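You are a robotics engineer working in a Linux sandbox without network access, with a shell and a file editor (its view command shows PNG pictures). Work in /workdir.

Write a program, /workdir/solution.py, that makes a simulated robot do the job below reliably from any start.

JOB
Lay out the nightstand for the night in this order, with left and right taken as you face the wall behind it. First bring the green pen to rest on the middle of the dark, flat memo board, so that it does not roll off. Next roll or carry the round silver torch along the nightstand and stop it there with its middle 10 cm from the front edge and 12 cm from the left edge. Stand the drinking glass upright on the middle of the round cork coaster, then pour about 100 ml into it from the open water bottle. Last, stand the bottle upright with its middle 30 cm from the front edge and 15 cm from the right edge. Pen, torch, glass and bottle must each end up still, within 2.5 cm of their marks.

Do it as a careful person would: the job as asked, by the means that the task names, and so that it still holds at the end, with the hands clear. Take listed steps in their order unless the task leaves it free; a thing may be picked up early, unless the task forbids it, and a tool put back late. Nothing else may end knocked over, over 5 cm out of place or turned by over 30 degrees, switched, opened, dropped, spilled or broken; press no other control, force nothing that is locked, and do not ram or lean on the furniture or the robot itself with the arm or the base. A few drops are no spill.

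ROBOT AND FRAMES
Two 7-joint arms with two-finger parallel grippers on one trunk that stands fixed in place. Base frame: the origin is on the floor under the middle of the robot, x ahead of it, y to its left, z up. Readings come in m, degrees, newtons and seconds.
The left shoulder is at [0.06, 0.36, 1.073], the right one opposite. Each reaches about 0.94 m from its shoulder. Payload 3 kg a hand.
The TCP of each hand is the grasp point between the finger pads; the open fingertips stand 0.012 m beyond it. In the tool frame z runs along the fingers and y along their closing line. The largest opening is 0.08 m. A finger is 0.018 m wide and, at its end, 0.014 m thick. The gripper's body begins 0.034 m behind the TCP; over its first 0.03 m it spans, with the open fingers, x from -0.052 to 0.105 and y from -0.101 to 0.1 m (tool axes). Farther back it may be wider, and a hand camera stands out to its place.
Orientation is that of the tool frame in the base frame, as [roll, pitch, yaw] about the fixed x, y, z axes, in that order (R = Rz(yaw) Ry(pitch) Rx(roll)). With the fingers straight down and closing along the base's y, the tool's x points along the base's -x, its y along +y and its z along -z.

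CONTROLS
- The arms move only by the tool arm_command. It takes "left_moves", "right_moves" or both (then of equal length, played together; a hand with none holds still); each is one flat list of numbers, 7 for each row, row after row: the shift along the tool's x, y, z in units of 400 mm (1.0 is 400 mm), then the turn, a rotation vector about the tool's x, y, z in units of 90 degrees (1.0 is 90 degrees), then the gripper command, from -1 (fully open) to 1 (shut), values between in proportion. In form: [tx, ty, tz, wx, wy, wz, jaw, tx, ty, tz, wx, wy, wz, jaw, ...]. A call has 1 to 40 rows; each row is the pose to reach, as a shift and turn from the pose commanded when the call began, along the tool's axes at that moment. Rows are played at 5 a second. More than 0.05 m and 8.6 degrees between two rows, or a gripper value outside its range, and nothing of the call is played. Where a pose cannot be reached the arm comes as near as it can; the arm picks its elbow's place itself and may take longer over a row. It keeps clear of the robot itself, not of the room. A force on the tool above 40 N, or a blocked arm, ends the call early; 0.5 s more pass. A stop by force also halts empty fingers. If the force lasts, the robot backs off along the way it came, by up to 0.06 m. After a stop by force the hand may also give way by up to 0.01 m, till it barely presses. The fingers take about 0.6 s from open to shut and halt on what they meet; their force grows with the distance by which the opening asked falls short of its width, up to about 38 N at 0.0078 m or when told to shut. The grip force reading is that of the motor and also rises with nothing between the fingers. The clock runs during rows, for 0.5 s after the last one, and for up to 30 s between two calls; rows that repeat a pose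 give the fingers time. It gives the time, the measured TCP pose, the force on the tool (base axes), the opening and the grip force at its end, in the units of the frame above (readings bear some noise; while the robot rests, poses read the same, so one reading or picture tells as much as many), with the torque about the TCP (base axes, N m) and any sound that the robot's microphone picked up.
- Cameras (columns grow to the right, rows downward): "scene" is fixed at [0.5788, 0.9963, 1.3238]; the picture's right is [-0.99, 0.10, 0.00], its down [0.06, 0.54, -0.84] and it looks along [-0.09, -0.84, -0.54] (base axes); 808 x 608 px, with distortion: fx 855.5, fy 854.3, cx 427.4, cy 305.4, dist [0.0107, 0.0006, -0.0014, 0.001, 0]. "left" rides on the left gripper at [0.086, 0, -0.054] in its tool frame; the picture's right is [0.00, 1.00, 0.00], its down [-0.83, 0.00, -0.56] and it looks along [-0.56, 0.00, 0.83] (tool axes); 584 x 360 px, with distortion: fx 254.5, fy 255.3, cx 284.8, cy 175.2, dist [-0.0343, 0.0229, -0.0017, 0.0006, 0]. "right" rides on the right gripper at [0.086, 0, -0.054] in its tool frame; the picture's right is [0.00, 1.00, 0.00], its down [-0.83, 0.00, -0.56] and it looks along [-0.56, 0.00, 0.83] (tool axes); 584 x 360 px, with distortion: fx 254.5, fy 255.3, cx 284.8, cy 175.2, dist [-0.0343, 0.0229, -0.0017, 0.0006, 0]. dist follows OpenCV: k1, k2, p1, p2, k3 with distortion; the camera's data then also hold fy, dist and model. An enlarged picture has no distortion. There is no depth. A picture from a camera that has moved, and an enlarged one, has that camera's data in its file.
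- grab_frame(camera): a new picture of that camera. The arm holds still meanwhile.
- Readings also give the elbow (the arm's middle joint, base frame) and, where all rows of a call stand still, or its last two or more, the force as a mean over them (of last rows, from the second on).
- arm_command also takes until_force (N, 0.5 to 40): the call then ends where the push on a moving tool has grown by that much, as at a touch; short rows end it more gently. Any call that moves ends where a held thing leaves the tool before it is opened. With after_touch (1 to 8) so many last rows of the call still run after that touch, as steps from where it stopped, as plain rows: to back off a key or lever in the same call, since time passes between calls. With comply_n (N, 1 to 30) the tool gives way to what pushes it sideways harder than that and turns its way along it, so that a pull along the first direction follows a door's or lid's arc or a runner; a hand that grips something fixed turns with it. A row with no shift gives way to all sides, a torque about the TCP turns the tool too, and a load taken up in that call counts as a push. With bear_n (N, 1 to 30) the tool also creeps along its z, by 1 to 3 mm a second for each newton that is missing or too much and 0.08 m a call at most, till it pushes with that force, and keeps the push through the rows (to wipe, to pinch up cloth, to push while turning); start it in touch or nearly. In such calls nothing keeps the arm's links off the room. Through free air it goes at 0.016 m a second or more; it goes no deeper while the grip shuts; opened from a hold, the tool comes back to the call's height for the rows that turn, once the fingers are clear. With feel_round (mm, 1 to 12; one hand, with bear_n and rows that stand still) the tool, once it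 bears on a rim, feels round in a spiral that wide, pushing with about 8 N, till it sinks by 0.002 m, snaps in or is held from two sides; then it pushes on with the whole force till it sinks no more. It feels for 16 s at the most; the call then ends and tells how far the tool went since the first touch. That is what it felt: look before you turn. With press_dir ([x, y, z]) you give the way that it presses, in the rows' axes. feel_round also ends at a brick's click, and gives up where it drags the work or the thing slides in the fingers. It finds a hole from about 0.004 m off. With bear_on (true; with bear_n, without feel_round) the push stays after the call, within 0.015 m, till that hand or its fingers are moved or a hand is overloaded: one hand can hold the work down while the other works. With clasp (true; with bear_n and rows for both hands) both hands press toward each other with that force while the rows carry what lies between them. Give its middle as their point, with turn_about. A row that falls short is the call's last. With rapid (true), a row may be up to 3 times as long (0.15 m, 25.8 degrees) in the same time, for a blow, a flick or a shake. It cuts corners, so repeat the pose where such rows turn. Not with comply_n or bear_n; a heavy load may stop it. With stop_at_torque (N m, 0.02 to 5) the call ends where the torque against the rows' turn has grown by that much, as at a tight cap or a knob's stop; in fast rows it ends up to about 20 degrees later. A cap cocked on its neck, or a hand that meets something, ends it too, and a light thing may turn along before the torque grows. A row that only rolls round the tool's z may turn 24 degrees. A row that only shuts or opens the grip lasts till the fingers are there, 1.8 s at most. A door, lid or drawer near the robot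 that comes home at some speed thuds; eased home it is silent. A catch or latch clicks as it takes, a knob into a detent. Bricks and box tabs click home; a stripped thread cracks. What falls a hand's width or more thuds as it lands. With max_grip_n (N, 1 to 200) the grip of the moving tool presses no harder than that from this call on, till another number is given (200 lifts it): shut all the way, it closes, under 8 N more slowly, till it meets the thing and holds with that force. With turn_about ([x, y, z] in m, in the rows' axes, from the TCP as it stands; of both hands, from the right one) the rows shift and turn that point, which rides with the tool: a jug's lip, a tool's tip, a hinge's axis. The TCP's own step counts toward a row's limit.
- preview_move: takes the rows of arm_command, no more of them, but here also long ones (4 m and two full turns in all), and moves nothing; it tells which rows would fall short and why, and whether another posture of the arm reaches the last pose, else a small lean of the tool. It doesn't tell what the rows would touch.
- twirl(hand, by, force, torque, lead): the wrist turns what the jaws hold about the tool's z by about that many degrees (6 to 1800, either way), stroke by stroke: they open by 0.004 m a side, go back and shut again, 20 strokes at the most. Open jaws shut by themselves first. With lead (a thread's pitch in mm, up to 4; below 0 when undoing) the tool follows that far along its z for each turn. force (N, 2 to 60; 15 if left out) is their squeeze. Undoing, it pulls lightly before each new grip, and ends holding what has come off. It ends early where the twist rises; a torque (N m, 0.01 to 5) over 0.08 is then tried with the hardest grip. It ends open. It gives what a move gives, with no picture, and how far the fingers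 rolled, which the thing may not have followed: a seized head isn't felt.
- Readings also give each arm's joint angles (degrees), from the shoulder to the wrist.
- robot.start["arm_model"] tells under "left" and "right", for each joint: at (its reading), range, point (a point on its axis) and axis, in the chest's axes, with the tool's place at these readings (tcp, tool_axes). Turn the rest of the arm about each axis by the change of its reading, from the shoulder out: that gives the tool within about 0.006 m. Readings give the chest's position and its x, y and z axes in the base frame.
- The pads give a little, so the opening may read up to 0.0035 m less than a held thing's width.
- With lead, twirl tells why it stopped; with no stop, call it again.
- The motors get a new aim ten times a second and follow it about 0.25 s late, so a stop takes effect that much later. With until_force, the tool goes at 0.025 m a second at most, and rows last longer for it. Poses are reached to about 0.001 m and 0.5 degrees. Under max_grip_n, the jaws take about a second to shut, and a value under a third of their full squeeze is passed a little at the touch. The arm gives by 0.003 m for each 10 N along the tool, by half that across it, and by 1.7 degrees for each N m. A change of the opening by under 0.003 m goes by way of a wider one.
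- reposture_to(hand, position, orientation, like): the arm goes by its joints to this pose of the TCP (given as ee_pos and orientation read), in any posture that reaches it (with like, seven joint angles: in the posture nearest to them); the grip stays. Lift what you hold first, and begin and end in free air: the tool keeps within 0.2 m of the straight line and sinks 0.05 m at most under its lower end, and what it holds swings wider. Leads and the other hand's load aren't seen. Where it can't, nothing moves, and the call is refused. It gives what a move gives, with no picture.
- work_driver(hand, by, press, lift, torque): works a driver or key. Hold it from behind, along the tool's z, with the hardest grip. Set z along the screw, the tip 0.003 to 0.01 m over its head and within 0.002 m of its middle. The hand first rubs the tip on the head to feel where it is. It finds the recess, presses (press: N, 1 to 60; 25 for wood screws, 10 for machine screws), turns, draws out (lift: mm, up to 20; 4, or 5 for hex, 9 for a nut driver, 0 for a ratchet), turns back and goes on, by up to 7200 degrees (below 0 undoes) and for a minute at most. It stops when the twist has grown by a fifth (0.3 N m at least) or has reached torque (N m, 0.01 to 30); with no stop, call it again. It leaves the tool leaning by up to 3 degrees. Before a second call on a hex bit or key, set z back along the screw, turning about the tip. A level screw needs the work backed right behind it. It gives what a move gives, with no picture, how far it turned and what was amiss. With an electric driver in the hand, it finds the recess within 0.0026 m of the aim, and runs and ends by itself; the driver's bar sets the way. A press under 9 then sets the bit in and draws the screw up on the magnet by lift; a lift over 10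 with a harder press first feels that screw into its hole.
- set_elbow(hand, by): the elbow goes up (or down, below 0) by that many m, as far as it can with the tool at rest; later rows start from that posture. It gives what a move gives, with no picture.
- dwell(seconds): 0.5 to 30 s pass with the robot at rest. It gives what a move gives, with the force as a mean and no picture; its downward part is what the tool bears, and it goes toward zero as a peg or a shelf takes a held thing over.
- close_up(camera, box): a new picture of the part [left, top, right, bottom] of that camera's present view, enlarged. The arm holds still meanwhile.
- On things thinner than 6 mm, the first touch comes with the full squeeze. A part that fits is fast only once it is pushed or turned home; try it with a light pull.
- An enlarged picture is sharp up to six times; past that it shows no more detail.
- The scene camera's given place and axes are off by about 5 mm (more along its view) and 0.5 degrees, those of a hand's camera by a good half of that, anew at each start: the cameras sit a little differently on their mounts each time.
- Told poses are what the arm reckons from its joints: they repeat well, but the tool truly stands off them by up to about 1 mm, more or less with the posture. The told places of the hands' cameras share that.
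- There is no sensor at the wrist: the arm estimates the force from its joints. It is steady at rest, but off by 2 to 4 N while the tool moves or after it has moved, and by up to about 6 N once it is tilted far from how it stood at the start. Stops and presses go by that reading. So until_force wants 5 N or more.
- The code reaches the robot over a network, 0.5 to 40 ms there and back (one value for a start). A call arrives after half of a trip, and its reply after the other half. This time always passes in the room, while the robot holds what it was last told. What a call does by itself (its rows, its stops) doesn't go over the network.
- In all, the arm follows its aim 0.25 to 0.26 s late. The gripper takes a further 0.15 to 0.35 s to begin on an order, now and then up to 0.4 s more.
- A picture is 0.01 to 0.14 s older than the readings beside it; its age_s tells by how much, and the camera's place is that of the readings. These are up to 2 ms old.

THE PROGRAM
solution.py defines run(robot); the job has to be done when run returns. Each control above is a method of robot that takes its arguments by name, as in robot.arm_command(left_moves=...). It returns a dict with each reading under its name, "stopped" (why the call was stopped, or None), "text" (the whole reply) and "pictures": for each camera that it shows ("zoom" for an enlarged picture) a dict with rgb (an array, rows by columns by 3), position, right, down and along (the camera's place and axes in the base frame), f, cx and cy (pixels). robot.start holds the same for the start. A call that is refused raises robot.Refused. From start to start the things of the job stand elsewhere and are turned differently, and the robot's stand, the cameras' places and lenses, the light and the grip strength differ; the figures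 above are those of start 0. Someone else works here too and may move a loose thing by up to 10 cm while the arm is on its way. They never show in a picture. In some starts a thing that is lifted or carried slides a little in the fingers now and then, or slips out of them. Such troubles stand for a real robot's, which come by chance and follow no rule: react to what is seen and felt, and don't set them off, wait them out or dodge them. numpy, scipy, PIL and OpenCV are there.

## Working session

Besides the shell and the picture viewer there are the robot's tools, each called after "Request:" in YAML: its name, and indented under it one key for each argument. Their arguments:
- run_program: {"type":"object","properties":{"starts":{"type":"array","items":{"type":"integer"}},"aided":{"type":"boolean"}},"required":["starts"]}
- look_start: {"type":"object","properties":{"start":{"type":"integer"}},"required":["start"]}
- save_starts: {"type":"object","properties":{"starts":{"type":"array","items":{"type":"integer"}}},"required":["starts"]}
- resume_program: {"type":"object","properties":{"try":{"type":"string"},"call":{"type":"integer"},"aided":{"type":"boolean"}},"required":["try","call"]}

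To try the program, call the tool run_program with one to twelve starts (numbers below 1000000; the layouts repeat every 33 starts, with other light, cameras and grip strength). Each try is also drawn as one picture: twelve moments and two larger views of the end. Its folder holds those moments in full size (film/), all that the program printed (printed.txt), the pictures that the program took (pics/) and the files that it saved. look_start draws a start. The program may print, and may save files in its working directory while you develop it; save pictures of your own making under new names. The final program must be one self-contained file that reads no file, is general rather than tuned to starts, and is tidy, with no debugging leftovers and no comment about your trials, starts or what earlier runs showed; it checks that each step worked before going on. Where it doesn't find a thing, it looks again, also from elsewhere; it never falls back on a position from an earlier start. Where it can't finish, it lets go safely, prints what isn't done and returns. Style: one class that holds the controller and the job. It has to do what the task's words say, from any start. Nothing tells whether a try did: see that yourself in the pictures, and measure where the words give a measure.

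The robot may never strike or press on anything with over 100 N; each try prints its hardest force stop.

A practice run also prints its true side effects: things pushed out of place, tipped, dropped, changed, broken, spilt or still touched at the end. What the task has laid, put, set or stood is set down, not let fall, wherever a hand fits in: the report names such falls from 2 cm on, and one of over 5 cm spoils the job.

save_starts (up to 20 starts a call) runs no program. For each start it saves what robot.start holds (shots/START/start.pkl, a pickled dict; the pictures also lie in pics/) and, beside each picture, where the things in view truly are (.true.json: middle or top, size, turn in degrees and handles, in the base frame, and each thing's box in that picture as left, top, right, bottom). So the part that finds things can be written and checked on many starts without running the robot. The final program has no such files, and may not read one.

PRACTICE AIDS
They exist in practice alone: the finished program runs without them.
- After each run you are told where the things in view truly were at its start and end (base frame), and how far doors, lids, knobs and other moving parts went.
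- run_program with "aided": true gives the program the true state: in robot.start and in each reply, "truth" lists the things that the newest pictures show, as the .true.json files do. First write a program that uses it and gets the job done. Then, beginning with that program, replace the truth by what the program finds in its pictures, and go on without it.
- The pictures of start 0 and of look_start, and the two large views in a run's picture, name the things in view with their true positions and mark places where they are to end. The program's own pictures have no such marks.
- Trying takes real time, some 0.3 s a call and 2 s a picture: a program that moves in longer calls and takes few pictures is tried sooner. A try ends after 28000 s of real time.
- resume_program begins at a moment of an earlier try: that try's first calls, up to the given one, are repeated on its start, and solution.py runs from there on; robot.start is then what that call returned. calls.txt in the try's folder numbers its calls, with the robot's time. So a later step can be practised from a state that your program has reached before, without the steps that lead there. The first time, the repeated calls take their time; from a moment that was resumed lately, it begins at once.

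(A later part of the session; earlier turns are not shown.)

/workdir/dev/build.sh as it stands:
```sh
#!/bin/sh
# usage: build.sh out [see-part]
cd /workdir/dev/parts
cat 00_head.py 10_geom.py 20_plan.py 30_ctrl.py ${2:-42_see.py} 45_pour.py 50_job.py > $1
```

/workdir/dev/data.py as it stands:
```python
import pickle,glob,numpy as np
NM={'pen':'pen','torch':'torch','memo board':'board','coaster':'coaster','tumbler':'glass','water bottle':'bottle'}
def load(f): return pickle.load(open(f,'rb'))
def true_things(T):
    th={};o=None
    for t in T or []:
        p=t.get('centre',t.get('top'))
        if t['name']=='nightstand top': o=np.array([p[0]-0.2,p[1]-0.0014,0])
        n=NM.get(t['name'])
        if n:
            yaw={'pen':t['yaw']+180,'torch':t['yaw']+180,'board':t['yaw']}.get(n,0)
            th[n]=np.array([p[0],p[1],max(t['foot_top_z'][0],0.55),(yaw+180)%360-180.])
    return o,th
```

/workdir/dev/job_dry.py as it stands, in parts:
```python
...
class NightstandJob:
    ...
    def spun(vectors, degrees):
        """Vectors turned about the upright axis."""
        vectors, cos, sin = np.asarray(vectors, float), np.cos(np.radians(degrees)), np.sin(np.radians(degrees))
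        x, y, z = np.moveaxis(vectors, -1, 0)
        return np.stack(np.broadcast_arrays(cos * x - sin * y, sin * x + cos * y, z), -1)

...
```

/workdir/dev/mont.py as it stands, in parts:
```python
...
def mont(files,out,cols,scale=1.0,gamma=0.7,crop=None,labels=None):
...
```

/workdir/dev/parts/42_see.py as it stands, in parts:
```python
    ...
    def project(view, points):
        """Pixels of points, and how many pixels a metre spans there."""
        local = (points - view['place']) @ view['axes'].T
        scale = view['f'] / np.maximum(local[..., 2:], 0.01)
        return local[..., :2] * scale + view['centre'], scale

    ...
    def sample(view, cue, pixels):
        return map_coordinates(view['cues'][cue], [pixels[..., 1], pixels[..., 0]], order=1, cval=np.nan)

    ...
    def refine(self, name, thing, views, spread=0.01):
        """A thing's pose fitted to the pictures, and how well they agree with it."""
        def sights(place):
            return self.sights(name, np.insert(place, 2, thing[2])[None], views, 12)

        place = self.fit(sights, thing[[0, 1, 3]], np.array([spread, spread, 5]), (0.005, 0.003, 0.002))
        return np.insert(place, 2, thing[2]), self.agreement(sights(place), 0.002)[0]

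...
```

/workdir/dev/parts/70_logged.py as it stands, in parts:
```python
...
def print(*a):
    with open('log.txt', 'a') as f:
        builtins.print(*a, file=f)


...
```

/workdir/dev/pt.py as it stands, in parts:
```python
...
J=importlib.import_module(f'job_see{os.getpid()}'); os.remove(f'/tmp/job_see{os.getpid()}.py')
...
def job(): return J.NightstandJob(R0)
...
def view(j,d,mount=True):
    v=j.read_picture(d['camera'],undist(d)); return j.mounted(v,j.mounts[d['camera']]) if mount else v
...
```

Request:
run_program:
  starts: [110,111,112]
  aided: true

```text
start 110: the program ran to its end; ended at 220 s after 120 calls; force stops 0; side effects: none; picture: runs/010_start110/film.png
truly, at the start (base frame, m): pen middle [0.525, 0.132, 0.555], turned -90.0 degrees; memo board middle [0.579, -0.196, 0.554], turned -97.0 degrees; torch middle [0.48, 0.048, 0.572], turned -90.0 degrees; nightstand top top [0.64, 0.026, 0.55], turned -90.0 degrees; tumbler middle [0.774, -0.067, 0.596], turned 132.0 degrees; coaster middle [0.64, 0.01, 0.553], turned -90.0 degrees; water bottle middle [0.793, 0.038, 0.637], turned 94.0 degrees; tote bag middle [0.535, -0.588, 0.724]; do-not-disturb switch middle [0.842, 0.196, 0.823], turned to -3.5 degrees (shut -4.0, open 4.0); make-up-room switch middle [0.842, 0.162, 0.823], turned to -3.5 degrees (shut -4.0, open 4.0); left lamp switch middle [0.842, 0.11, 0.823], turned to -3.5 degrees (shut -4.0, open 4.0); telephone redial key middle [0.656, 0.161, 0.581], slid to -0.0 (shut 0.0, open 0.002); telephone key star middle [0.678, 0.164, 0.583], slid to -0.0 (shut 0.0, open 0.002); telephone handset middle [0.732, 0.211, 0.602], turned -90.0 degrees; right lamp switch middle [0.842, 0.076, 0.823], turned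 to -3.5 degrees (shut -4.0, open 4.0); handset cord middle [0.661, 0.273, 0.557]
truly, at the end (base frame, m): pen middle [0.576, -0.203, 0.562], turned -22.0 degrees; memo board middle [0.579, -0.196, 0.554], turned -97.0 degrees; torch middle [0.54, 0.181, 0.572], turned -91.0 degrees; nightstand top top [0.64, 0.026, 0.55], turned -90.0 degrees; tumbler middle [0.638, 0.013, 0.602], turned 118.0 degrees; coaster middle [0.64, 0.01, 0.553], turned -90.0 degrees; water bottle middle [0.739, -0.101, 0.637], turned 104.0 degrees; do-not-disturb switch middle [0.842, 0.196, 0.823], turned to -3.5 degrees (shut -4.0, open 4.0); make-up-room switch middle [0.842, 0.162, 0.823], turned to -3.5 degrees (shut -4.0, open 4.0); left lamp switch middle [0.842, 0.11, 0.823], turned to -3.5 degrees (shut -4.0, open 4.0); tote bag middle [0.535, -0.588, 0.724]; right lamp switch middle [0.842, 0.076, 0.823], turned to -3.5 degrees (shut -4.0, open 4.0); master switch middle [0.842, 0.007, 0.823], turned to 3.5 degrees (shut -4.0, open 4.0); left pillow middle [0.734, 0.608, 0.721]
truly, parts that move: do-not-disturb switch turns from -4 (shut) to 4 (open) degrees: -3.5 at the start, -3.5 to -3.5 on the way, -3.5 at the end; make-up-room switch turns from -4 (shut) to 4 (open) degrees: -3.5 at the start, -3.5 to -3.5 on the way, -3.5 at the end; left lamp switch turns from -4 (shut) to 4 (open) degrees: -3.5 at the start, -3.5 to -3.5 on the way, -3.5 at the end; telephone redial key slides from 0 (shut) to 2 (open) mm: -0 at the start, -0 to -0 on the way, -0 at the end; telephone key star slides from 0 (shut) to 2 (open) mm: -0 at the start, -0 to -0 on the way, -0 at the end; right lamp switch turns from -4 (shut) to 4 (open) degrees: -3.5 at the start, -3.5 to -3.5 on the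 way, -3.5 at the end; master switch turns from -4 (shut) to 4 (open) degrees: 3.5 at the start, 3.5 to 3.5 on the way, 3.5 at the end; telephone speaker key slides from 0 (shut) to 2 (open) mm: -0 at the start, -0 to -0 on the way, -0 at the end

start 111: the program ran to its end; ended at 311 s after 164 calls; force stops 0; side effects: none; picture: runs/010_start111/film.png
truly, at the start (base frame, m): pen middle [0.48, 0.027, 0.555], turned -90.0 degrees; memo board middle [0.595, -0.21, 0.554], turned 2.0 degrees; torch middle [0.487, -0.202, 0.572], turned -90.0 degrees; nightstand top top [0.64, -0.023, 0.55], turned -90.0 degrees; tumbler middle [0.73, -0.14, 0.596], turned -90.0 degrees; coaster middle [0.64, -0.04, 0.553], turned -90.0 degrees; water bottle middle [0.806, -0.043, 0.637], turned -49.0 degrees; do-not-disturb switch middle [0.842, 0.146, 0.823], turned to -3.5 degrees (shut -4.0, open 4.0); make-up-room switch middle [0.842, 0.112, 0.823], turned to -3.5 degrees (shut -4.0, open 4.0); telephone redial key middle [0.656, 0.111, 0.581], slid to -0.0 (shut 0.0, open 0.002); left lamp switch middle [0.842, 0.06, 0.823], turned to -3.5 degrees (shut -4.0, open 4.0); telephone key star middle [0.678, 0.114, 0.583], slid to -0.0 (shut 0.0, open 0.002); telephone handset middle [0.731, 0.161, 0.602], turned -90.0 degrees; telephone key 0 middle [0.678, 0.096, 0.583], slid to -0.0 (shut 0.0, open 0.002); telephone key 7 middle [0.696, 0.114, 0.585], slid to -0.0 (shut 0.0, open 0.002); telephone speaker key middle [0.656, 0.074, 0.581], slid to -0.0 (shut 0.0, open 0.002)
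truly, at the end (base frame, m): pen middle [0.592, -0.21, 0.562], turned -104.0 degrees; memo board middle [0.595, -0.21, 0.554], turned 2.0 degrees; torch middle [0.539, 0.132, 0.572], turned -91.0 degrees; nightstand top top [0.64, -0.023, 0.55], turned -90.0 degrees; tumbler middle [0.637, -0.041, 0.602], turned -72.0 degrees; coaster middle [0.64, -0.04, 0.553], turned -90.0 degrees; water bottle middle [0.74, -0.151, 0.637], turned -63.0 degrees; do-not-disturb switch middle [0.842, 0.146, 0.823], turned to -3.5 degrees (shut -4.0, open 4.0); make-up-room switch middle [0.842, 0.112, 0.823], turned to -3.5 degrees (shut -4.0, open 4.0); left lamp switch middle [0.842, 0.06, 0.823], turned to -3.5 degrees (shut -4.0, open 4.0); tote bag middle [0.536, -0.638, 0.724]; right lamp switch middle [0.842, 0.026, 0.823], turned to -3.5 degrees (shut -4.0, open 4.0); left pillow middle [0.734, 0.558, 0.721]; master switch middle [0.842, -0.043, 0.823], turned to 3.5 degrees (shut -4.0, open 4.0)
truly, parts that move: do-not-disturb switch turns from -4 (shut) to 4 (open) degrees: -3.5 at the start, -3.5 to -3.5 on the way, -3.5 at the end; make-up-room switch turns from -4 (shut) to 4 (open) degrees: -3.5 at the start, -3.5 to -3.5 on the way, -3.5 at the end; telephone redial key slides from 0 (shut) to 2 (open) mm: -0 at the start, -0 to -0 on the way, -0 at the end; left lamp switch turns from -4 (shut) to 4 (open) degrees: -3.5 at the start, -3.5 to -3.5 on the way, -3.5 at the end; telephone key star slides from 0 (shut) to 2 (open) mm: -0 at the start, -0 to -0 on the way, -0 at the end; telephone key 0 slides from 0 (shut) to 2 (open) mm: -0 at the start, -0 to -0 on the way, -0 at the end; telephone key 7 slides from 0 (shut) to 2 (open) mm: -0 at the start, -0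 to -0 on the way, -0 at the end; telephone speaker key slides from 0 (shut) to 2 (open) mm: -0 at the start, -0 to -0 on the way, -0 at the end

start 112: the program ran to its end; ended at 259 s after 139 calls; force stops 0; side effects: none; picture: runs/010_start112/film.png
truly, at the start (base frame, m): pen middle [0.523, 0.151, 0.555], turned -90.0 degrees; memo board middle [0.59, -0.15, 0.554], turned 0.0 degrees; torch middle [0.483, -0.176, 0.572], turned -90.0 degrees; nightstand top top [0.64, 0.027, 0.55], turned -90.0 degrees; tumbler middle [0.77, -0.066, 0.596], turned 0.0 degrees; coaster middle [0.64, 0.01, 0.553], turned -90.0 degrees; water bottle middle [0.803, 0.026, 0.637], turned 108.0 degrees; do-not-disturb switch middle [0.842, 0.196, 0.823], turned to -3.5 degrees (shut -4.0, open 4.0); make-up-room switch middle [0.842, 0.162, 0.823], turned to -3.5 degrees (shut -4.0, open 4.0); left lamp switch middle [0.842, 0.11, 0.823], turned to -3.5 degrees (shut -4.0, open 4.0); right lamp switch middle [0.842, 0.076, 0.823], turned to -3.5 degrees (shut -4.0, open 4.0); master switch middle [0.842, 0.007, 0.823], turned to 3.5 degrees (shut -4.0, open 4.0); telephone handset middle [0.731, 0.211, 0.602], turned -90.0 degrees; telephone key 7 middle [0.696, 0.164, 0.585], slid to -0.0 (shut 0.0, open 0.002); telephone key star middle [0.678, 0.164, 0.583], slid to -0.0 (shut 0.0, open 0.002); telephone key 4 middle [0.713, 0.164, 0.587], slid to -0.0 (shut 0.0, open 0.002)
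truly, at the end (base frame, m): pen middle [0.587, -0.149, 0.562], turned -90.0 degrees; memo board middle [0.59, -0.15, 0.554], turned 0.0 degrees; torch middle [0.538, 0.181, 0.572], turned -91.0 degrees; nightstand top top [0.64, 0.027, 0.55], turned -90.0 degrees; tumbler middle [0.639, 0.016, 0.602], turned -18.0 degrees; coaster middle [0.64, 0.01, 0.553], turned -90.0 degrees; water bottle middle [0.74, -0.1, 0.637], turned 114.0 degrees; do-not-disturb switch middle [0.842, 0.196, 0.823], turned to -3.5 degrees (shut -4.0, open 4.0); make-up-room switch middle [0.842, 0.162, 0.823], turned to -3.5 degrees (shut -4.0, open 4.0); left lamp switch middle [0.842, 0.11, 0.823], turned to -3.5 degrees (shut -4.0, open 4.0); tote bag middle [0.536, -0.588, 0.724]; right lamp switch middle [0.842, 0.076, 0.823], turned to -3.5 degrees (shut -4.0, open 4.0); master switch middle [0.842, 0.007, 0.823], turned to 3.5 degrees (shut -4.0, open 4.0); left pillow middle [0.734, 0.608, 0.721]
truly, parts that move: do-not-disturb switch turns from -4 (shut) to 4 (open) degrees: -3.5 at the start, -3.5 to -3.5 on the way, -3.5 at the end; make-up-room switch turns from -4 (shut) to 4 (open) degrees: -3.5 at the start, -3.5 to -3.5 on the way, -3.5 at the end; left lamp switch turns from -4 (shut) to 4 (open) degrees: -3.5 at the start, -3.5 to -3.5 on the way, -3.5 at the end; right lamp switch turns from -4 (shut) to 4 (open) degrees: -3.5 at the start, -3.5 to -3.5 on the way, -3.5 at the end; master switch turns from -4 (shut) to 4 (open) degrees: 3.5 at the start, 3.5 to 3.5 on the way, 3.5 at the end; telephone key 7 slides from 0 (shut) to 2 (open) mm: -0 at the start, -0 to -0 on the way, -0 at the end; telephone key star slides from 0 (shut) to 2 (open) mm: -0 at the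 start, -0 to -0 on the way, -0 at the end; telephone key 4 slides from 0 (shut) to 2 (open) mm: -0 at the start, -0 to -0 on the way, -0 at the end
```

```bash
cd /workdir/dev; cat > lg.py <<'E'
"""compact digest of logs"""
import sys,re,glob
full='-v' in sys.argv
for pat in [a for a in sys.argv[1:] if a!='-v']:
  for run in sorted(glob.glob(f'/workdir/runs/{pat}*')):
    print('##',run.split('/')[-1]); out='';far=''
    for l in open(run+'/log.txt'):
        l=l.strip(); w=l.split()
        if not w: continue
        if w[0]=='see':
            e=list(map(float,w[4:7])); q=int(w[8]); s='%s%s %.0f,%.0f,%.0f q%d%s'%(w[2][:3],'' if w[3]=='T' else '~',*e,q,'' if w[9]=='again' else '*'); s=s.replace('-0,','0,').replace('-0 ','0 ')
            odd=max(abs(e[0]),abs(e[1]))>(4 if w[3]=='T' else 7) or abs(e[2])>5 or q<(55 if w[1]=='far' else 50)
            if w[1]=='far':
                if full or odd: far+=' ['+s+(' #'+w[-1] if odd else '')+']'
            else: out+=' N('+s+(' #'+w[-1] if odd else '')+')'
        elif w[0].startswith('t='):
            print(out+far); out=w[0]+' '+(w[2].strip("[],'") or 'END'); far=''
        elif w[0]=='plan':
            m=re.match(r"plan (\w+): (\(.*\)) cost ([\d.]+) pose (.*)",l); p=eval(m[4]); h,g,pu=eval(m[2])
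            s=f" {h[0].upper()}{g[0] if m[1]=='bottle' else ''}{'n' if g[1] in(0.018,0.042) else ''}{'/'+m[1]+'-'+pu if pu!='mark' else ''}{float(m[3]):.0f}"
            if full: s+=f" h{p[3]:.0f} p{p[4]:.0f}"
            out+=s
        elif w[0]=='carry':
            m=re.match(r"carry \w+: cost ([\d.]+) rise ([\d.]+)",l); out+=f" c{float(m[1]):.0f}"+(f"^{float(m[2])*1000:.0f}" if m[2]!='0.011' else '')
        elif w[0]=='grip': out+=' g%.1f'%(float(w[2])*1000)
        elif w[0]=='home': pass
        elif w[0]=='stop': out+=' T' if 'TOUCH' in l else ' STOP<'+l[5:].replace('stopped in ','')[:130]+'>'
        elif w[0]=='eased': out+=' e%.0f'%(float(w[-1])*1000)
        elif w[0]=='water': out+=' w%s/%d/%d'%(w[1],float(w[3])*1000,float(w[5])*1000)
        elif w[0]=='tilt': out+='@'+w[1]
        elif w[0]=='inhand':
            s=' ih'+re.sub(r'\.0| ','',l[l.index('['):l.index(']')+1]).replace('-0','0')
            if full or s not in out: out+=s
        elif w[0]=='calib': out+=' cal'+w[-1]
        elif l.startswith('pour plan'): out+=' P'+re.sub(r'np.int64|[() ]','',l[9:]).replace('gap0.0','g').replace('ease','e')
        else: out+=' {'+l+'}'
    print(out+far)
E
python3 lg.py 010
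```

```text
## 010_start110
 cal0.61 cal0.57 {origin [-1.4, 0.1]}
t=6 pen R4 N(pen 2,1,0 q90) R2 g10.8 c4 ih[29,1,9] N(boa 2,1,0 q46 #8) T e2
t=49 torch L2 N(tor -1,-2,1 q75) L1 g28.6 c2 T e2 [pen 1,2,-2 q53 #13]
t=81 glass R2 N(gla 0,0,0 q100) R0 g4.5 c2 ih[10,-36,37] N(coa 1,-1,0 q80) T e1
t=113 pour Lneck/bottle-aside9 N(bot -3,-1,0 q79) Lneck/bottle-aside7 g31.7 c2 T T e11
t=149 pour Rbody8 N(bot 0,0,0 q97) Rbody6 g55.6 c4 P[174,50]g10e29v20 ih[-8,0,9] N(gla 0,4,0 q60) ih[-8,1,9] w17/53/10@70.0 w36/30/10@74.0 w60/43/12@78.0 w95/36/11@81.6 w109/25/16@82.0 w109/67/1 c2 T e1
t=220 END {Done; the glass holds about 109 ml.} {END t 220 cpu 49}
## 010_start111
 cal0.62 cal0.63 {origin [-3.5, -0.2]}
t=6 pen R2 N(pen 0,1,0 q96) R0 g0.0
t=33 pen R2 N(pen -1,1,1 q88) R0 g8.8 c3 STOP<right row 12 (right hand): the held thing left the tool [-0.0329  0.0602  0.0006] [-1.7, -0.1, 0.2]>
t=63 pen R2 N(pen -1,1,0 q100) R0 g11.5 c2 ih[15,-1,8] N(boa -1,1,-1 q49 #14) T e1
t=97 torch L2 N(tor -1,-5,1 q69 #17) L1 g28.5 c3 T e1
t=135 glass R1 N(gla -2,2,0 q97) R0 g4.3 c2 ih[-2,35,40] N(coa -1,1,0 q73) T e2
t=167 pour Rbody4 N(bot -1,0,0 q97) Rbody2 g54.4 c6^26 P[174,50]g10e24v20 ih[-7,0,11] N(gla -2,2,0 q57) ih[-7,0,10] w13/53/5@70.0 ih[-7,1,10] w28/48/6@74.0 ih[-7,1,11] w167/25/22@78.0 ih[-6,0,12] w59/79/10 c4^26 T e1
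t=236 pour Rbody4 N(bot 0,0,0 q95) Rbody2 g54.1 c5^26 P[162,65]g10e30v20 ih[-7,0,11] N(gla -2,5,0 q57 #33) ih[-7,1,10] w58/70/20@70.0 w58/68/16@73.8 w67/54/23@77.7 ih[-7,0,10] w87/71/19@80.7 w103/62/18@81.9 w97/81/9 c4^26 T e2
t=311 END {Done; the glass holds about 97 ml.} {END t 311 cpu 63}
## 010_start112
 cal0.62 cal0.61 {origin [-2.7, -0.9]} [tor -2,-1,0 q50 #8]
t=21 pen L2 N(pen 1,-3,0 q99) L0 g11.0 c3 STOP<left row 4 (left hand): the held thing left the tool [-0.0001  0.      0.0001] [0.4, 0.4, 0.0]>
t=43 pen L2 N(pen 1,-3,0 q94) L0 g8.8 c3 ih[5,-1,10] N(boa 0,-1,0 q41 #13) T e2
t=81 torch R2 N(tor -1,-1,0 q67) R1 g28.6 c3 T e2 [pen -2,0,0 q54 #18]
t=118 glass R2 N(gla -2,-2,0 q89) R0 g4.4 c2 ih[8,-33,40] N(coa -1,-1,0 q78) T e3 [pen -2,0,0 q54 #22]
t=151 pour Lneck/bottle-aside8 N(bot 1,-1,0 q67) Lneck/bottle-aside7 g32.8 c2 T e5 [pen -2,0,0 q54 #25]
t=185 pour Rbody4 N(bot 0,-1,0 q97) Rbody2 g55.4 c5^26 P[162,50]g10e18v19 ih[-9,-1,9] N(gla 1,0,0 q55) ih[-9,0,10] w17/35/12@70.0 ih[-8,0,9] w35/41/19@74.0 w58/27/20@78.0 w104/27/17@81.8 ih[-8,-1,10] w97/74/10 c4^26 T e2 [pen -2,0,0 q52 #34]
t=259 END {Done; the glass holds about 97 ml.} {END t 259 cpu 58}
```

View /workdir/runs/010_start111/film.png

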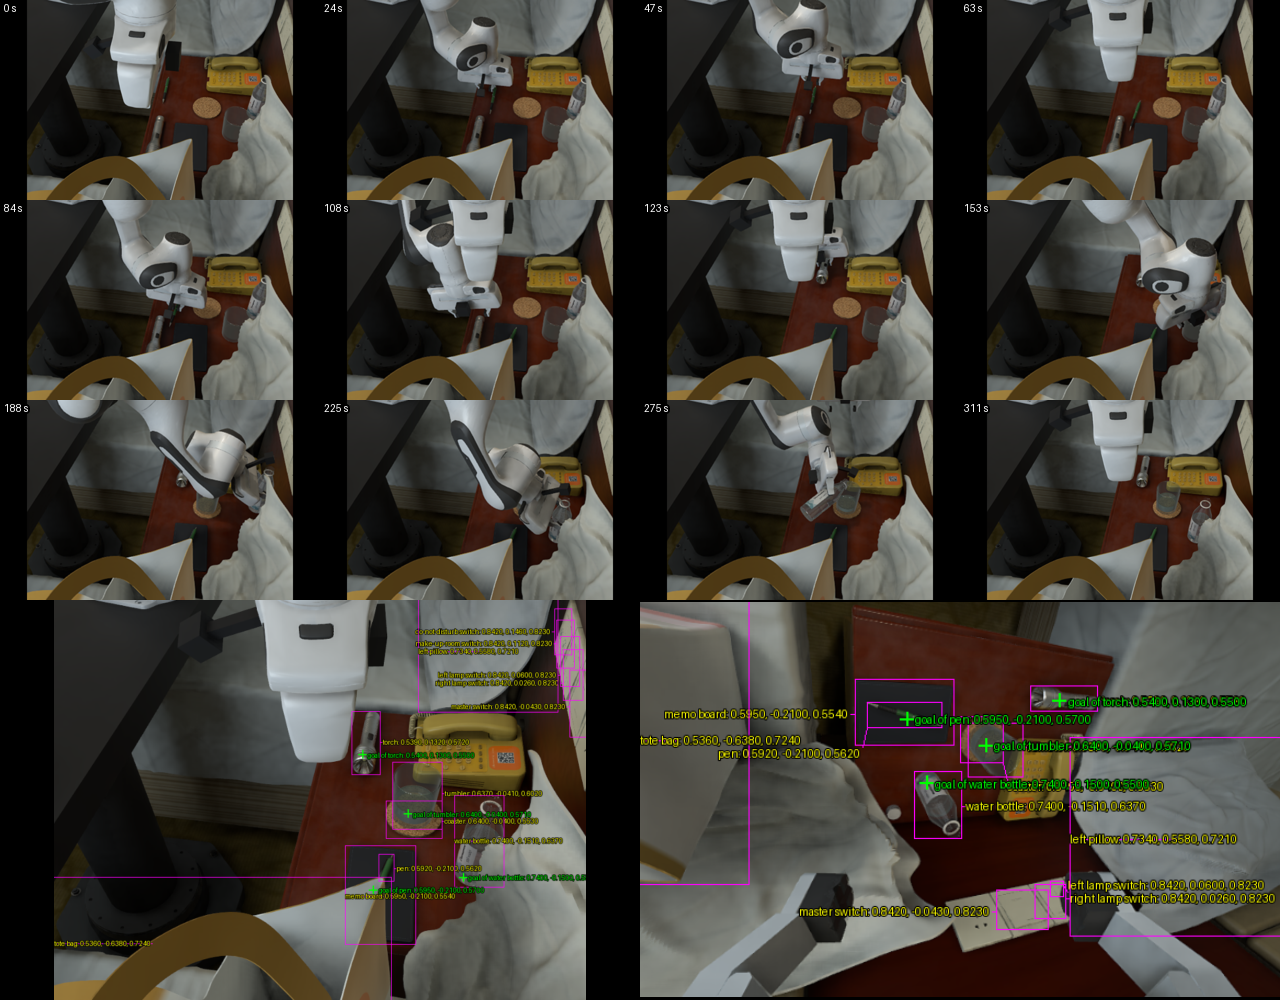

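```bash
cd /workdir/dev; cat > tr.py <<'E'
import sys; from data import *
run=glob.glob(f'/workdir/runs/{sys.argv[1]}*')[0]; n=sys.argv[2]; lo,hi=int(sys.argv[3]),int(sys.argv[4])
inv={v:k for k,v in NM.items()}
for f in sorted(glob.glob(run+'/p*.pkl'))[lo-1:hi]:
    d=load(f)
    for t in d['truth'] or []:
        if t['name']==inv[n]: print(f.split('/')[-1][:-4],'t%.0f'%d['state']['time_s'],t.get('centre'),t['yaw'],t.get('tilt'),t['foot_top_z'],t.get('size'))
E
python3 tr.py 010_start111 pen 5 16; python3 tr.py 010_start112 pen 7 15; grep -A3 "plan pen" ../runs/010_start111/log.txt | grep -v see | cut -c1-170 | head -14; cat ../runs/010_start111/calls.txt | sed -n 8,30p | tr '\n' ';'; cat mont.py
```

```text
p005_survey_left t6 [0.48, 0.027, 0.555] -90.0 0 [0.55, 0.56] [0.142, 0.012, 0.01]
p006_survey_right t6 [0.48, 0.027, 0.555] -90.0 0 [0.55, 0.56] [0.142, 0.012, 0.01]
p007_near_pen_right t18 [0.48, 0.027, 0.555] -90.0 0 [0.55, 0.56] [0.142, 0.012, 0.01]
p008_survey_left t33 [0.514, -0.021, 0.555] -91.0 0 [0.55, 0.56] [0.142, 0.012, 0.01]
p009_survey_right t33 [0.514, -0.021, 0.555] -91.0 0 [0.55, 0.56] [0.142, 0.012, 0.01]
p010_near_pen_right t43 [0.514, -0.021, 0.555] -91.0 0 [0.55, 0.56] [0.142, 0.012, 0.01]
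p011_survey_left t63 [0.532, -0.093, 0.555] -98.0 18 [0.548, 0.561] [0.142, 0.012, 0.01]
p012_survey_right t63 [0.532, -0.093, 0.555] -98.0 18 [0.548, 0.561] [0.142, 0.012, 0.01]
p013_near_pen_right t73 [0.532, -0.093, 0.555] -98.0 18 [0.548, 0.561] [0.142, 0.012, 0.01]
p014_near_board_right t87 [0.594, -0.21, 0.573] -104.0 20 [0.566, 0.58] [0.142, 0.012, 0.01]
p015_survey_left t97 [0.592, -0.21, 0.562] -104.0 18 [0.556, 0.569] [0.142, 0.012, 0.01]
p016_survey_right t97 [0.592, -0.21, 0.562] -104.0 18 [0.556, 0.569] [0.142, 0.012, 0.01]
p007_survey_left t16 [0.523, 0.151, 0.555] -90.0 0 [0.55, 0.56] [0.142, 0.012, 0.01]
p008_survey_right t16 [0.523, 0.151, 0.555] -90.0 0 [0.55, 0.56] [0.142, 0.012, 0.01]
p009_near_pen_left t25 [0.523, 0.151, 0.555] -90.0 0 [0.55, 0.56] [0.142, 0.012, 0.01]
p010_survey_left t43 [0.516, 0.153, 0.554] -90.0 54 [0.546, 0.562] [0.142, 0.012, 0.01]
p011_survey_right t43 [0.516, 0.153, 0.554] -90.0 54 [0.546, 0.562] [0.142, 0.012, 0.01]
p012_near_pen_left t53 [0.516, 0.153, 0.554] -90.0 54 [0.546, 0.562] [0.142, 0.012, 0.01]
p013_near_board_left t71 [0.587, -0.148, 0.571] -90.0 46 [0.564, 0.579] [0.142, 0.012, 0.01]
p014_survey_left t81 [0.587, -0.149, 0.562] -90.0 54 [0.554, 0.569] [0.142, 0.012, 0.01]
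p015_survey_right t81 [0.587, -0.149, 0.562] -90.0 54 [0.554, 0.569] [0.142, 0.012, 0.01]
  plan pen: ('right', ('pen', 0.026), 'mark') cost 1.7 pose [0.0, 0.0, 0.013, 89.879, 0.0, 0.0, 0.0]
  plan pen: ('right', ('pen', 0.026), 'mark') cost 0.2 pose [0.0, 0.0, 0.013, 90.266, 0.0, 0.0, 0.0]
  grip pen 0.0 0.1
  home right [4.0, -6.0, -2.0, 137.0, 24.0, 54.0, -23.0]
--
  plan pen: ('right', ('pen', 0.026), 'mark') cost 1.8 pose [0.0, 0.0, 0.013, 89.325, 0.0, 0.0, 0.0]
  plan pen: ('right', ('pen', 0.026), 'mark') cost 0.3 pose [0.0, 0.0, 0.013, 89.576, 0.0, 0.0, 0.0]
  grip pen 0.0088 23.9
  carry pen: cost 2.6 rise 0.011 turn -13
  stop right stopped in row 12 (right hand): the held thing left the tool [-0.0329  0.0602  0.0006] [-1.7, -0.1, 0.2]
--
  plan pen: ('right', ('pen', 0.026), 'mark') cost 1.9 pose [0.002, 0.015, 0.013, 82.286, 0.0, 0.0, 0.0]
  plan pen: ('right', ('pen', 0.026), 'mark') cost 0.5 pose [0.002, 0.015, 0.013, 82.465, 0.0, 0.0, 0.0]
  grip pen 0.0115 23.9
8 5.8 s close_up;9 6.5 s close_up;10 6.5 s close_up;11 17.5 s arm_command;12 17.5 s close_up;13 18.8 s arm_command;14 20.5 s arm_command;15 22.0 s arm_command;16 23.7 s arm_command;17 25.6 s arm_command;18 27.1 s arm_command;19 29.4 s arm_command;20 32.5 s arm_command;21 33.2 s arm_command;22 33.2 s close_up;23 33.3 s close_up;24 42.3 s arm_command;25 43.0 s arm_command;26 43.0 s close_up;27 44.4 s arm_command;28 47.3 s arm_command;29 48.8 s arm_command;30 50.5 s arm_command;import sys,numpy as np
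from PIL import Image,ImageDraw
def mont(files,out,cols,scale=1.0,gamma=0.7,crop=None,labels=None):
    ims=[]
    for i,f in enumerate(files):
        im=Image.open(f).convert('RGB') if isinstance(f,str) else Image.fromarray(f)
        if crop: im=im.crop(crop)
        if scale!=1: im=im.resize((int(im.width*scale),int(im.height*scale)),Image.LANCZOS)
        a=(255*(np.asarray(im)/255.)**gamma).astype(np.uint8); im=Image.fromarray(a)
        ImageDraw.Draw(im).text((3,3),labels[i] if labels else (f[-32:] if isinstance(f,str) else str(i)),fill=(255,255,0))
        ims.append(im)
    w=max(i.width for i in ims);h=max(i.height for i in ims)
    rows=(len(ims)+cols-1)//cols
    M=Image.new('RGB',(w*cols,h*rows))
    for k,im in enumerate(ims): M.paste(im,((k%cols)*w,(k//cols)*h))
    M.save(out)
```

```bash
cd /workdir/dev; python3 - <<'E'
from data import *; from mont import mont
import cv2
F=sorted(glob.glob('/workdir/runs/010_start111/p*water*'))[1:4]+sorted(glob.glob('/workdir/runs/010_start111/p*near_glass_left*'))[:1]+sorted(glob.glob('/workdir/runs/010_start112/p*water*'))[2:5]+sorted(glob.glob('/workdir/runs/010_start112/p*near_board*'))
ims=[load(f)['pic']['rgb'] for f in F]; print([i.shape for i in ims])
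ims=[cv2.resize(i,None,fx=min(480/i.shape[1],480/i.shape[0]),fy=min(480/i.shape[1],480/i.shape[0]),interpolation=cv2.INTER_AREA) for i in ims]
mont(ims,'m1.png',4,labels=[f[-30:] for f in F])
E
```

```text
[(359, 584, 3), (359, 584, 3), (359, 584, 3), (359, 584, 3), (359, 584, 3), (359, 584, 3), (359, 584, 3), (359, 584, 3)]
```

View /workdir/dev/m1.png

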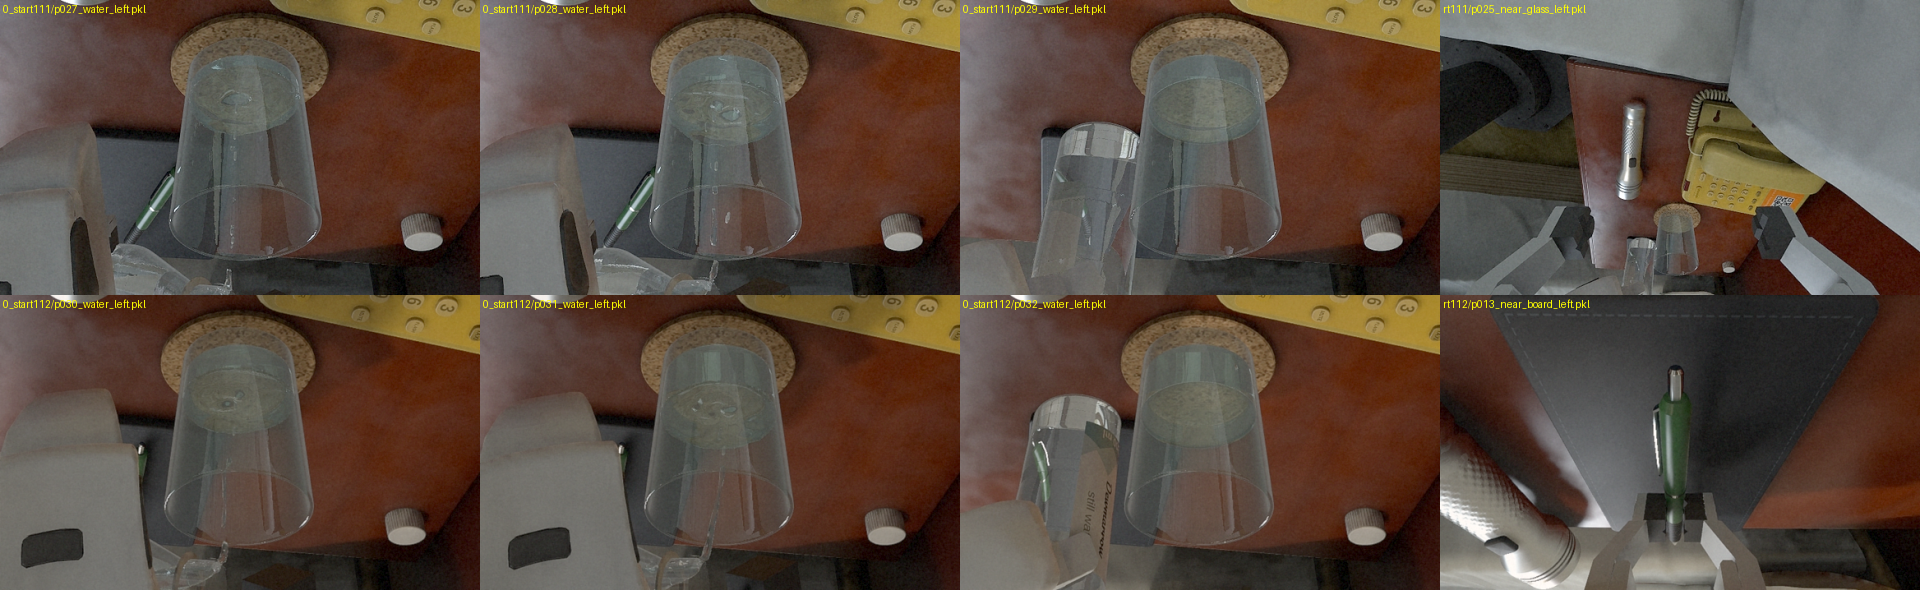

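```bash
cd /workdir/runs; for f in */log.txt */printed.txt; do grep -h -A4 "grip bottle 0.0[23]" $f | cut -c1-150 | sed "s|^|${f:0:13} |"; done | head -50; cd ../dev; cat > t9.py <<'E'
from pt import *
from scipy.ndimage import gaussian_filter1d as gf
def setup(d):
    j=job(); j.origin=d['origin']; j.things=d['things']; j.mounts=d['mounts']; j.white=d['white']; return j
if __name__=='__main__':
  for f in sorted(glob.glob('/workdir/runs/010*/p*water*')):
    d=load(f); j=setup(d); v=view(j,d)
    foot=j.refine('glass',j.things['glass'],[v],0.003)[0][:3]; depths=np.arange(0.0,0.065,0.00025); radii=J.GLASS_BORE+J.GLASS_TAPER*depths
    x,y,_=v['place']-foot; wall=np.c_[radii,0*depths,0.01+depths][:,None]; S=[]
    for side,cue in((0,'near water'),(180,'far water')):
        S.append(j.sample(v,cue,j.project(v,foot+j.spun(wall,np.degrees(np.arctan2(y,x))+side+np.linspace(-50,50,60)))[0]))
    out=f[-28:-15]
    for k,s in((4,4),(6,4),(8,4),(10,6)):
        dr=[np.nan_to_num(a[:-2*k]-a[2*k:]).mean(1) for a in S]; e=gf(dr[0]+np.minimum(*dr),s); V=1e6*np.pi*(radii[k:-k]**3-J.GLASS_BORE**3)/(3*J.GLASS_TAPER)
        out+=' | %3.0f %2.0f %2.0f'%(V[e.argmax()],e.max()*1000,e[np.abs(V-V[e.argmax()])>22].max()*1000)
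    print(out,np.round((foot-true_things(d['truth'])[1]['glass'][:3])*1000))
E
python3 t9.py
```

```text
008_start51/l   grip bottle 0.0332 22.5
008_start51/l   home left [-26.0, -4.0, 18.0, 135.0, 24.0, 58.0, -32.0]
008_start51/l t=112 next: pour
008_start51/l   plan bottle: ('left', ('neck', 0.056), 'aside') cost 9.9 pose [0.0, 0.0, 0.16, -5.0, 42.0, 0.0, 0.0]
008_start51/l   plan bottle: ('left', ('neck', 0.056), 'aside') cost 8.4 pose [0.0, 0.0, 0.16, -5.0, 42.0, 0.0, 0.0]
008_start51/l   grip bottle 0.0332 23.0
008_start51/l   home left [-30.0, -4.0, 22.0, 135.0, 24.0, 58.0, -33.0]
008_start51/l t=133 next: pour
008_start51/l   plan bottle: ('left', ('neck', 0.056), 'aside') cost 9.9 pose [0.0, 0.0, 0.16, -5.0, 42.0, 0.0, 0.0]
008_start51/l   plan bottle: ('left', ('neck', 0.056), 'aside') cost 8.4 pose [0.0, 0.0, 0.16, -5.0, 42.0, 0.0, 0.0]
008_start51/l   grip bottle 0.0322 22.8
008_start51/l   carry bottle: cost 3.2 rise 0.011 turn 0
008_start51/l   stop left stopped in row 12 (left hand): TOUCH [ 0.0011 -0.0002  0.0051] [-2.0, -3.3, -0.3]
008_start51/l   eased [-2.6, -4.1, -0.3] [ 0.0007 -0.0002  0.0024]
008_start51/l   home left [-29.0, -3.0, 21.0, 135.0, 24.0, 58.0, -33.0]
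010_start110/   grip bottle 0.0317 23.9
010_start110/   carry bottle: cost 2.5 rise 0.011 turn 0
010_start110/   stop left stopped in row 7 (left hand): TOUCH [ 0.0001 -0.0003  0.0142] [-0.3, 1.5, -2.1]
010_start110/   stop left stopped in row 4 (left hand): TOUCH [ 0.0001 -0.0005  0.0142] [-0.2, 1.6, -1.9]
010_start110/   eased [-0.5, 1.2, -3.5] 0.0111
010_start112/   grip bottle 0.0328 36.1
010_start112/   carry bottle: cost 2.2 rise 0.011 turn 0
010_start112/   stop left stopped in row 11 (left hand): TOUCH [ 0.0006 -0.0008  0.0077] [0.0, -0.5, -2.7]
010_start112/   eased [0.2, -0.5, -3.9] 0.0049
010_start112/   home left [28.0, -5.0, -30.0, 137.0, 21.0, 54.0, -24.0]
start110/p023 |  18 50  4 |  19 68  6 |  20 81  9 |  23 74  8 [-0.  2.  0.]
start110/p024 |  36 30  8 |  36 49 11 |  35 70 14 |  36 80 11 [-0.  3.  0.]
start110/p025 |  60 43  4 |  60 60  8 |  60 73 10 |  61 78 14 [-1.  3.  0.]
start110/p026 |  95 36  5 |  95 56  6 |  95 73  6 |  96 81  4 [-1.  3.  0.]
start110/p027 | 109 25 14 | 109 36 21 | 110 45 26 | 115 58 27 [-0.  3.  0.]
start110/p028 | 109 67  5 | 109 93  8 | 109 111 10 | 109 112  7 [-1.  3.  0.]
start111/p026 |  18 48  5 |  18 72  7 |  18 89  8 |  19 77  6 [-1.  2.  0.]
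start111/p027 |  28 48  6 |  28 66  6 |  29 79  6 |  29 81  5 [-1.  2.  0.]
start111/p028 | 167 25 22 |  63 37 34 |  62 53 39 |  62 59 34 [-1.  2.  0.]
start111/p029 |  59 79 10 |  59 110 15 |  58 131 19 |  58 132 13 [-1.  2.  0.]
start111/p034 |  58 70 20 |  58 95 25 |  59 112 27 |  59 114 17 [-1.  2.  0.]
start111/p035 |  58 68 16 |  58 93 19 |  58 110 21 |  58 110 16 [-1.  2.  0.]
start111/p036 |  67 54 23 |  66 70 31 |  66 81 35 |  66 80 22 [-1.  2.  0.]
start111/p037 |  87 71 19 |  87 98 25 |  87 115 30 |  88 111 26 [-1.  2.  0.]
start111/p038 | 103 62 14 | 103 85 20 | 103 100 22 | 104 99 19 [-1.  1.  0.]
start111/p039 |  97 81  9 |  97 110 14 |  97 130 16 |  97 128 10 [-1.  1.  0.]
start112/p028 |  18 33 12 |  18 46 17 |  18 55 20 |  20 45 18 [ 1. -1.  0.]
start112/p029 |  35 41 19 |  35 53 26 |  36 62 31 |  38 68 35 [ 1. -1.  0.]
start112/p030 |  58 27 17 |  59 41 23 |  59 54 26 |  60 61 32 [ 1. -1.  0.]
start112/p031 | 104 27 12 |  94 44 13 |  95 63 16 |  98 74 12 [ 1. -1.  0.]
start112/p032 |  97 74  2 |  97 103  3 |  97 125  6 |  97 130 10 [ 1. -1.  0.]
```

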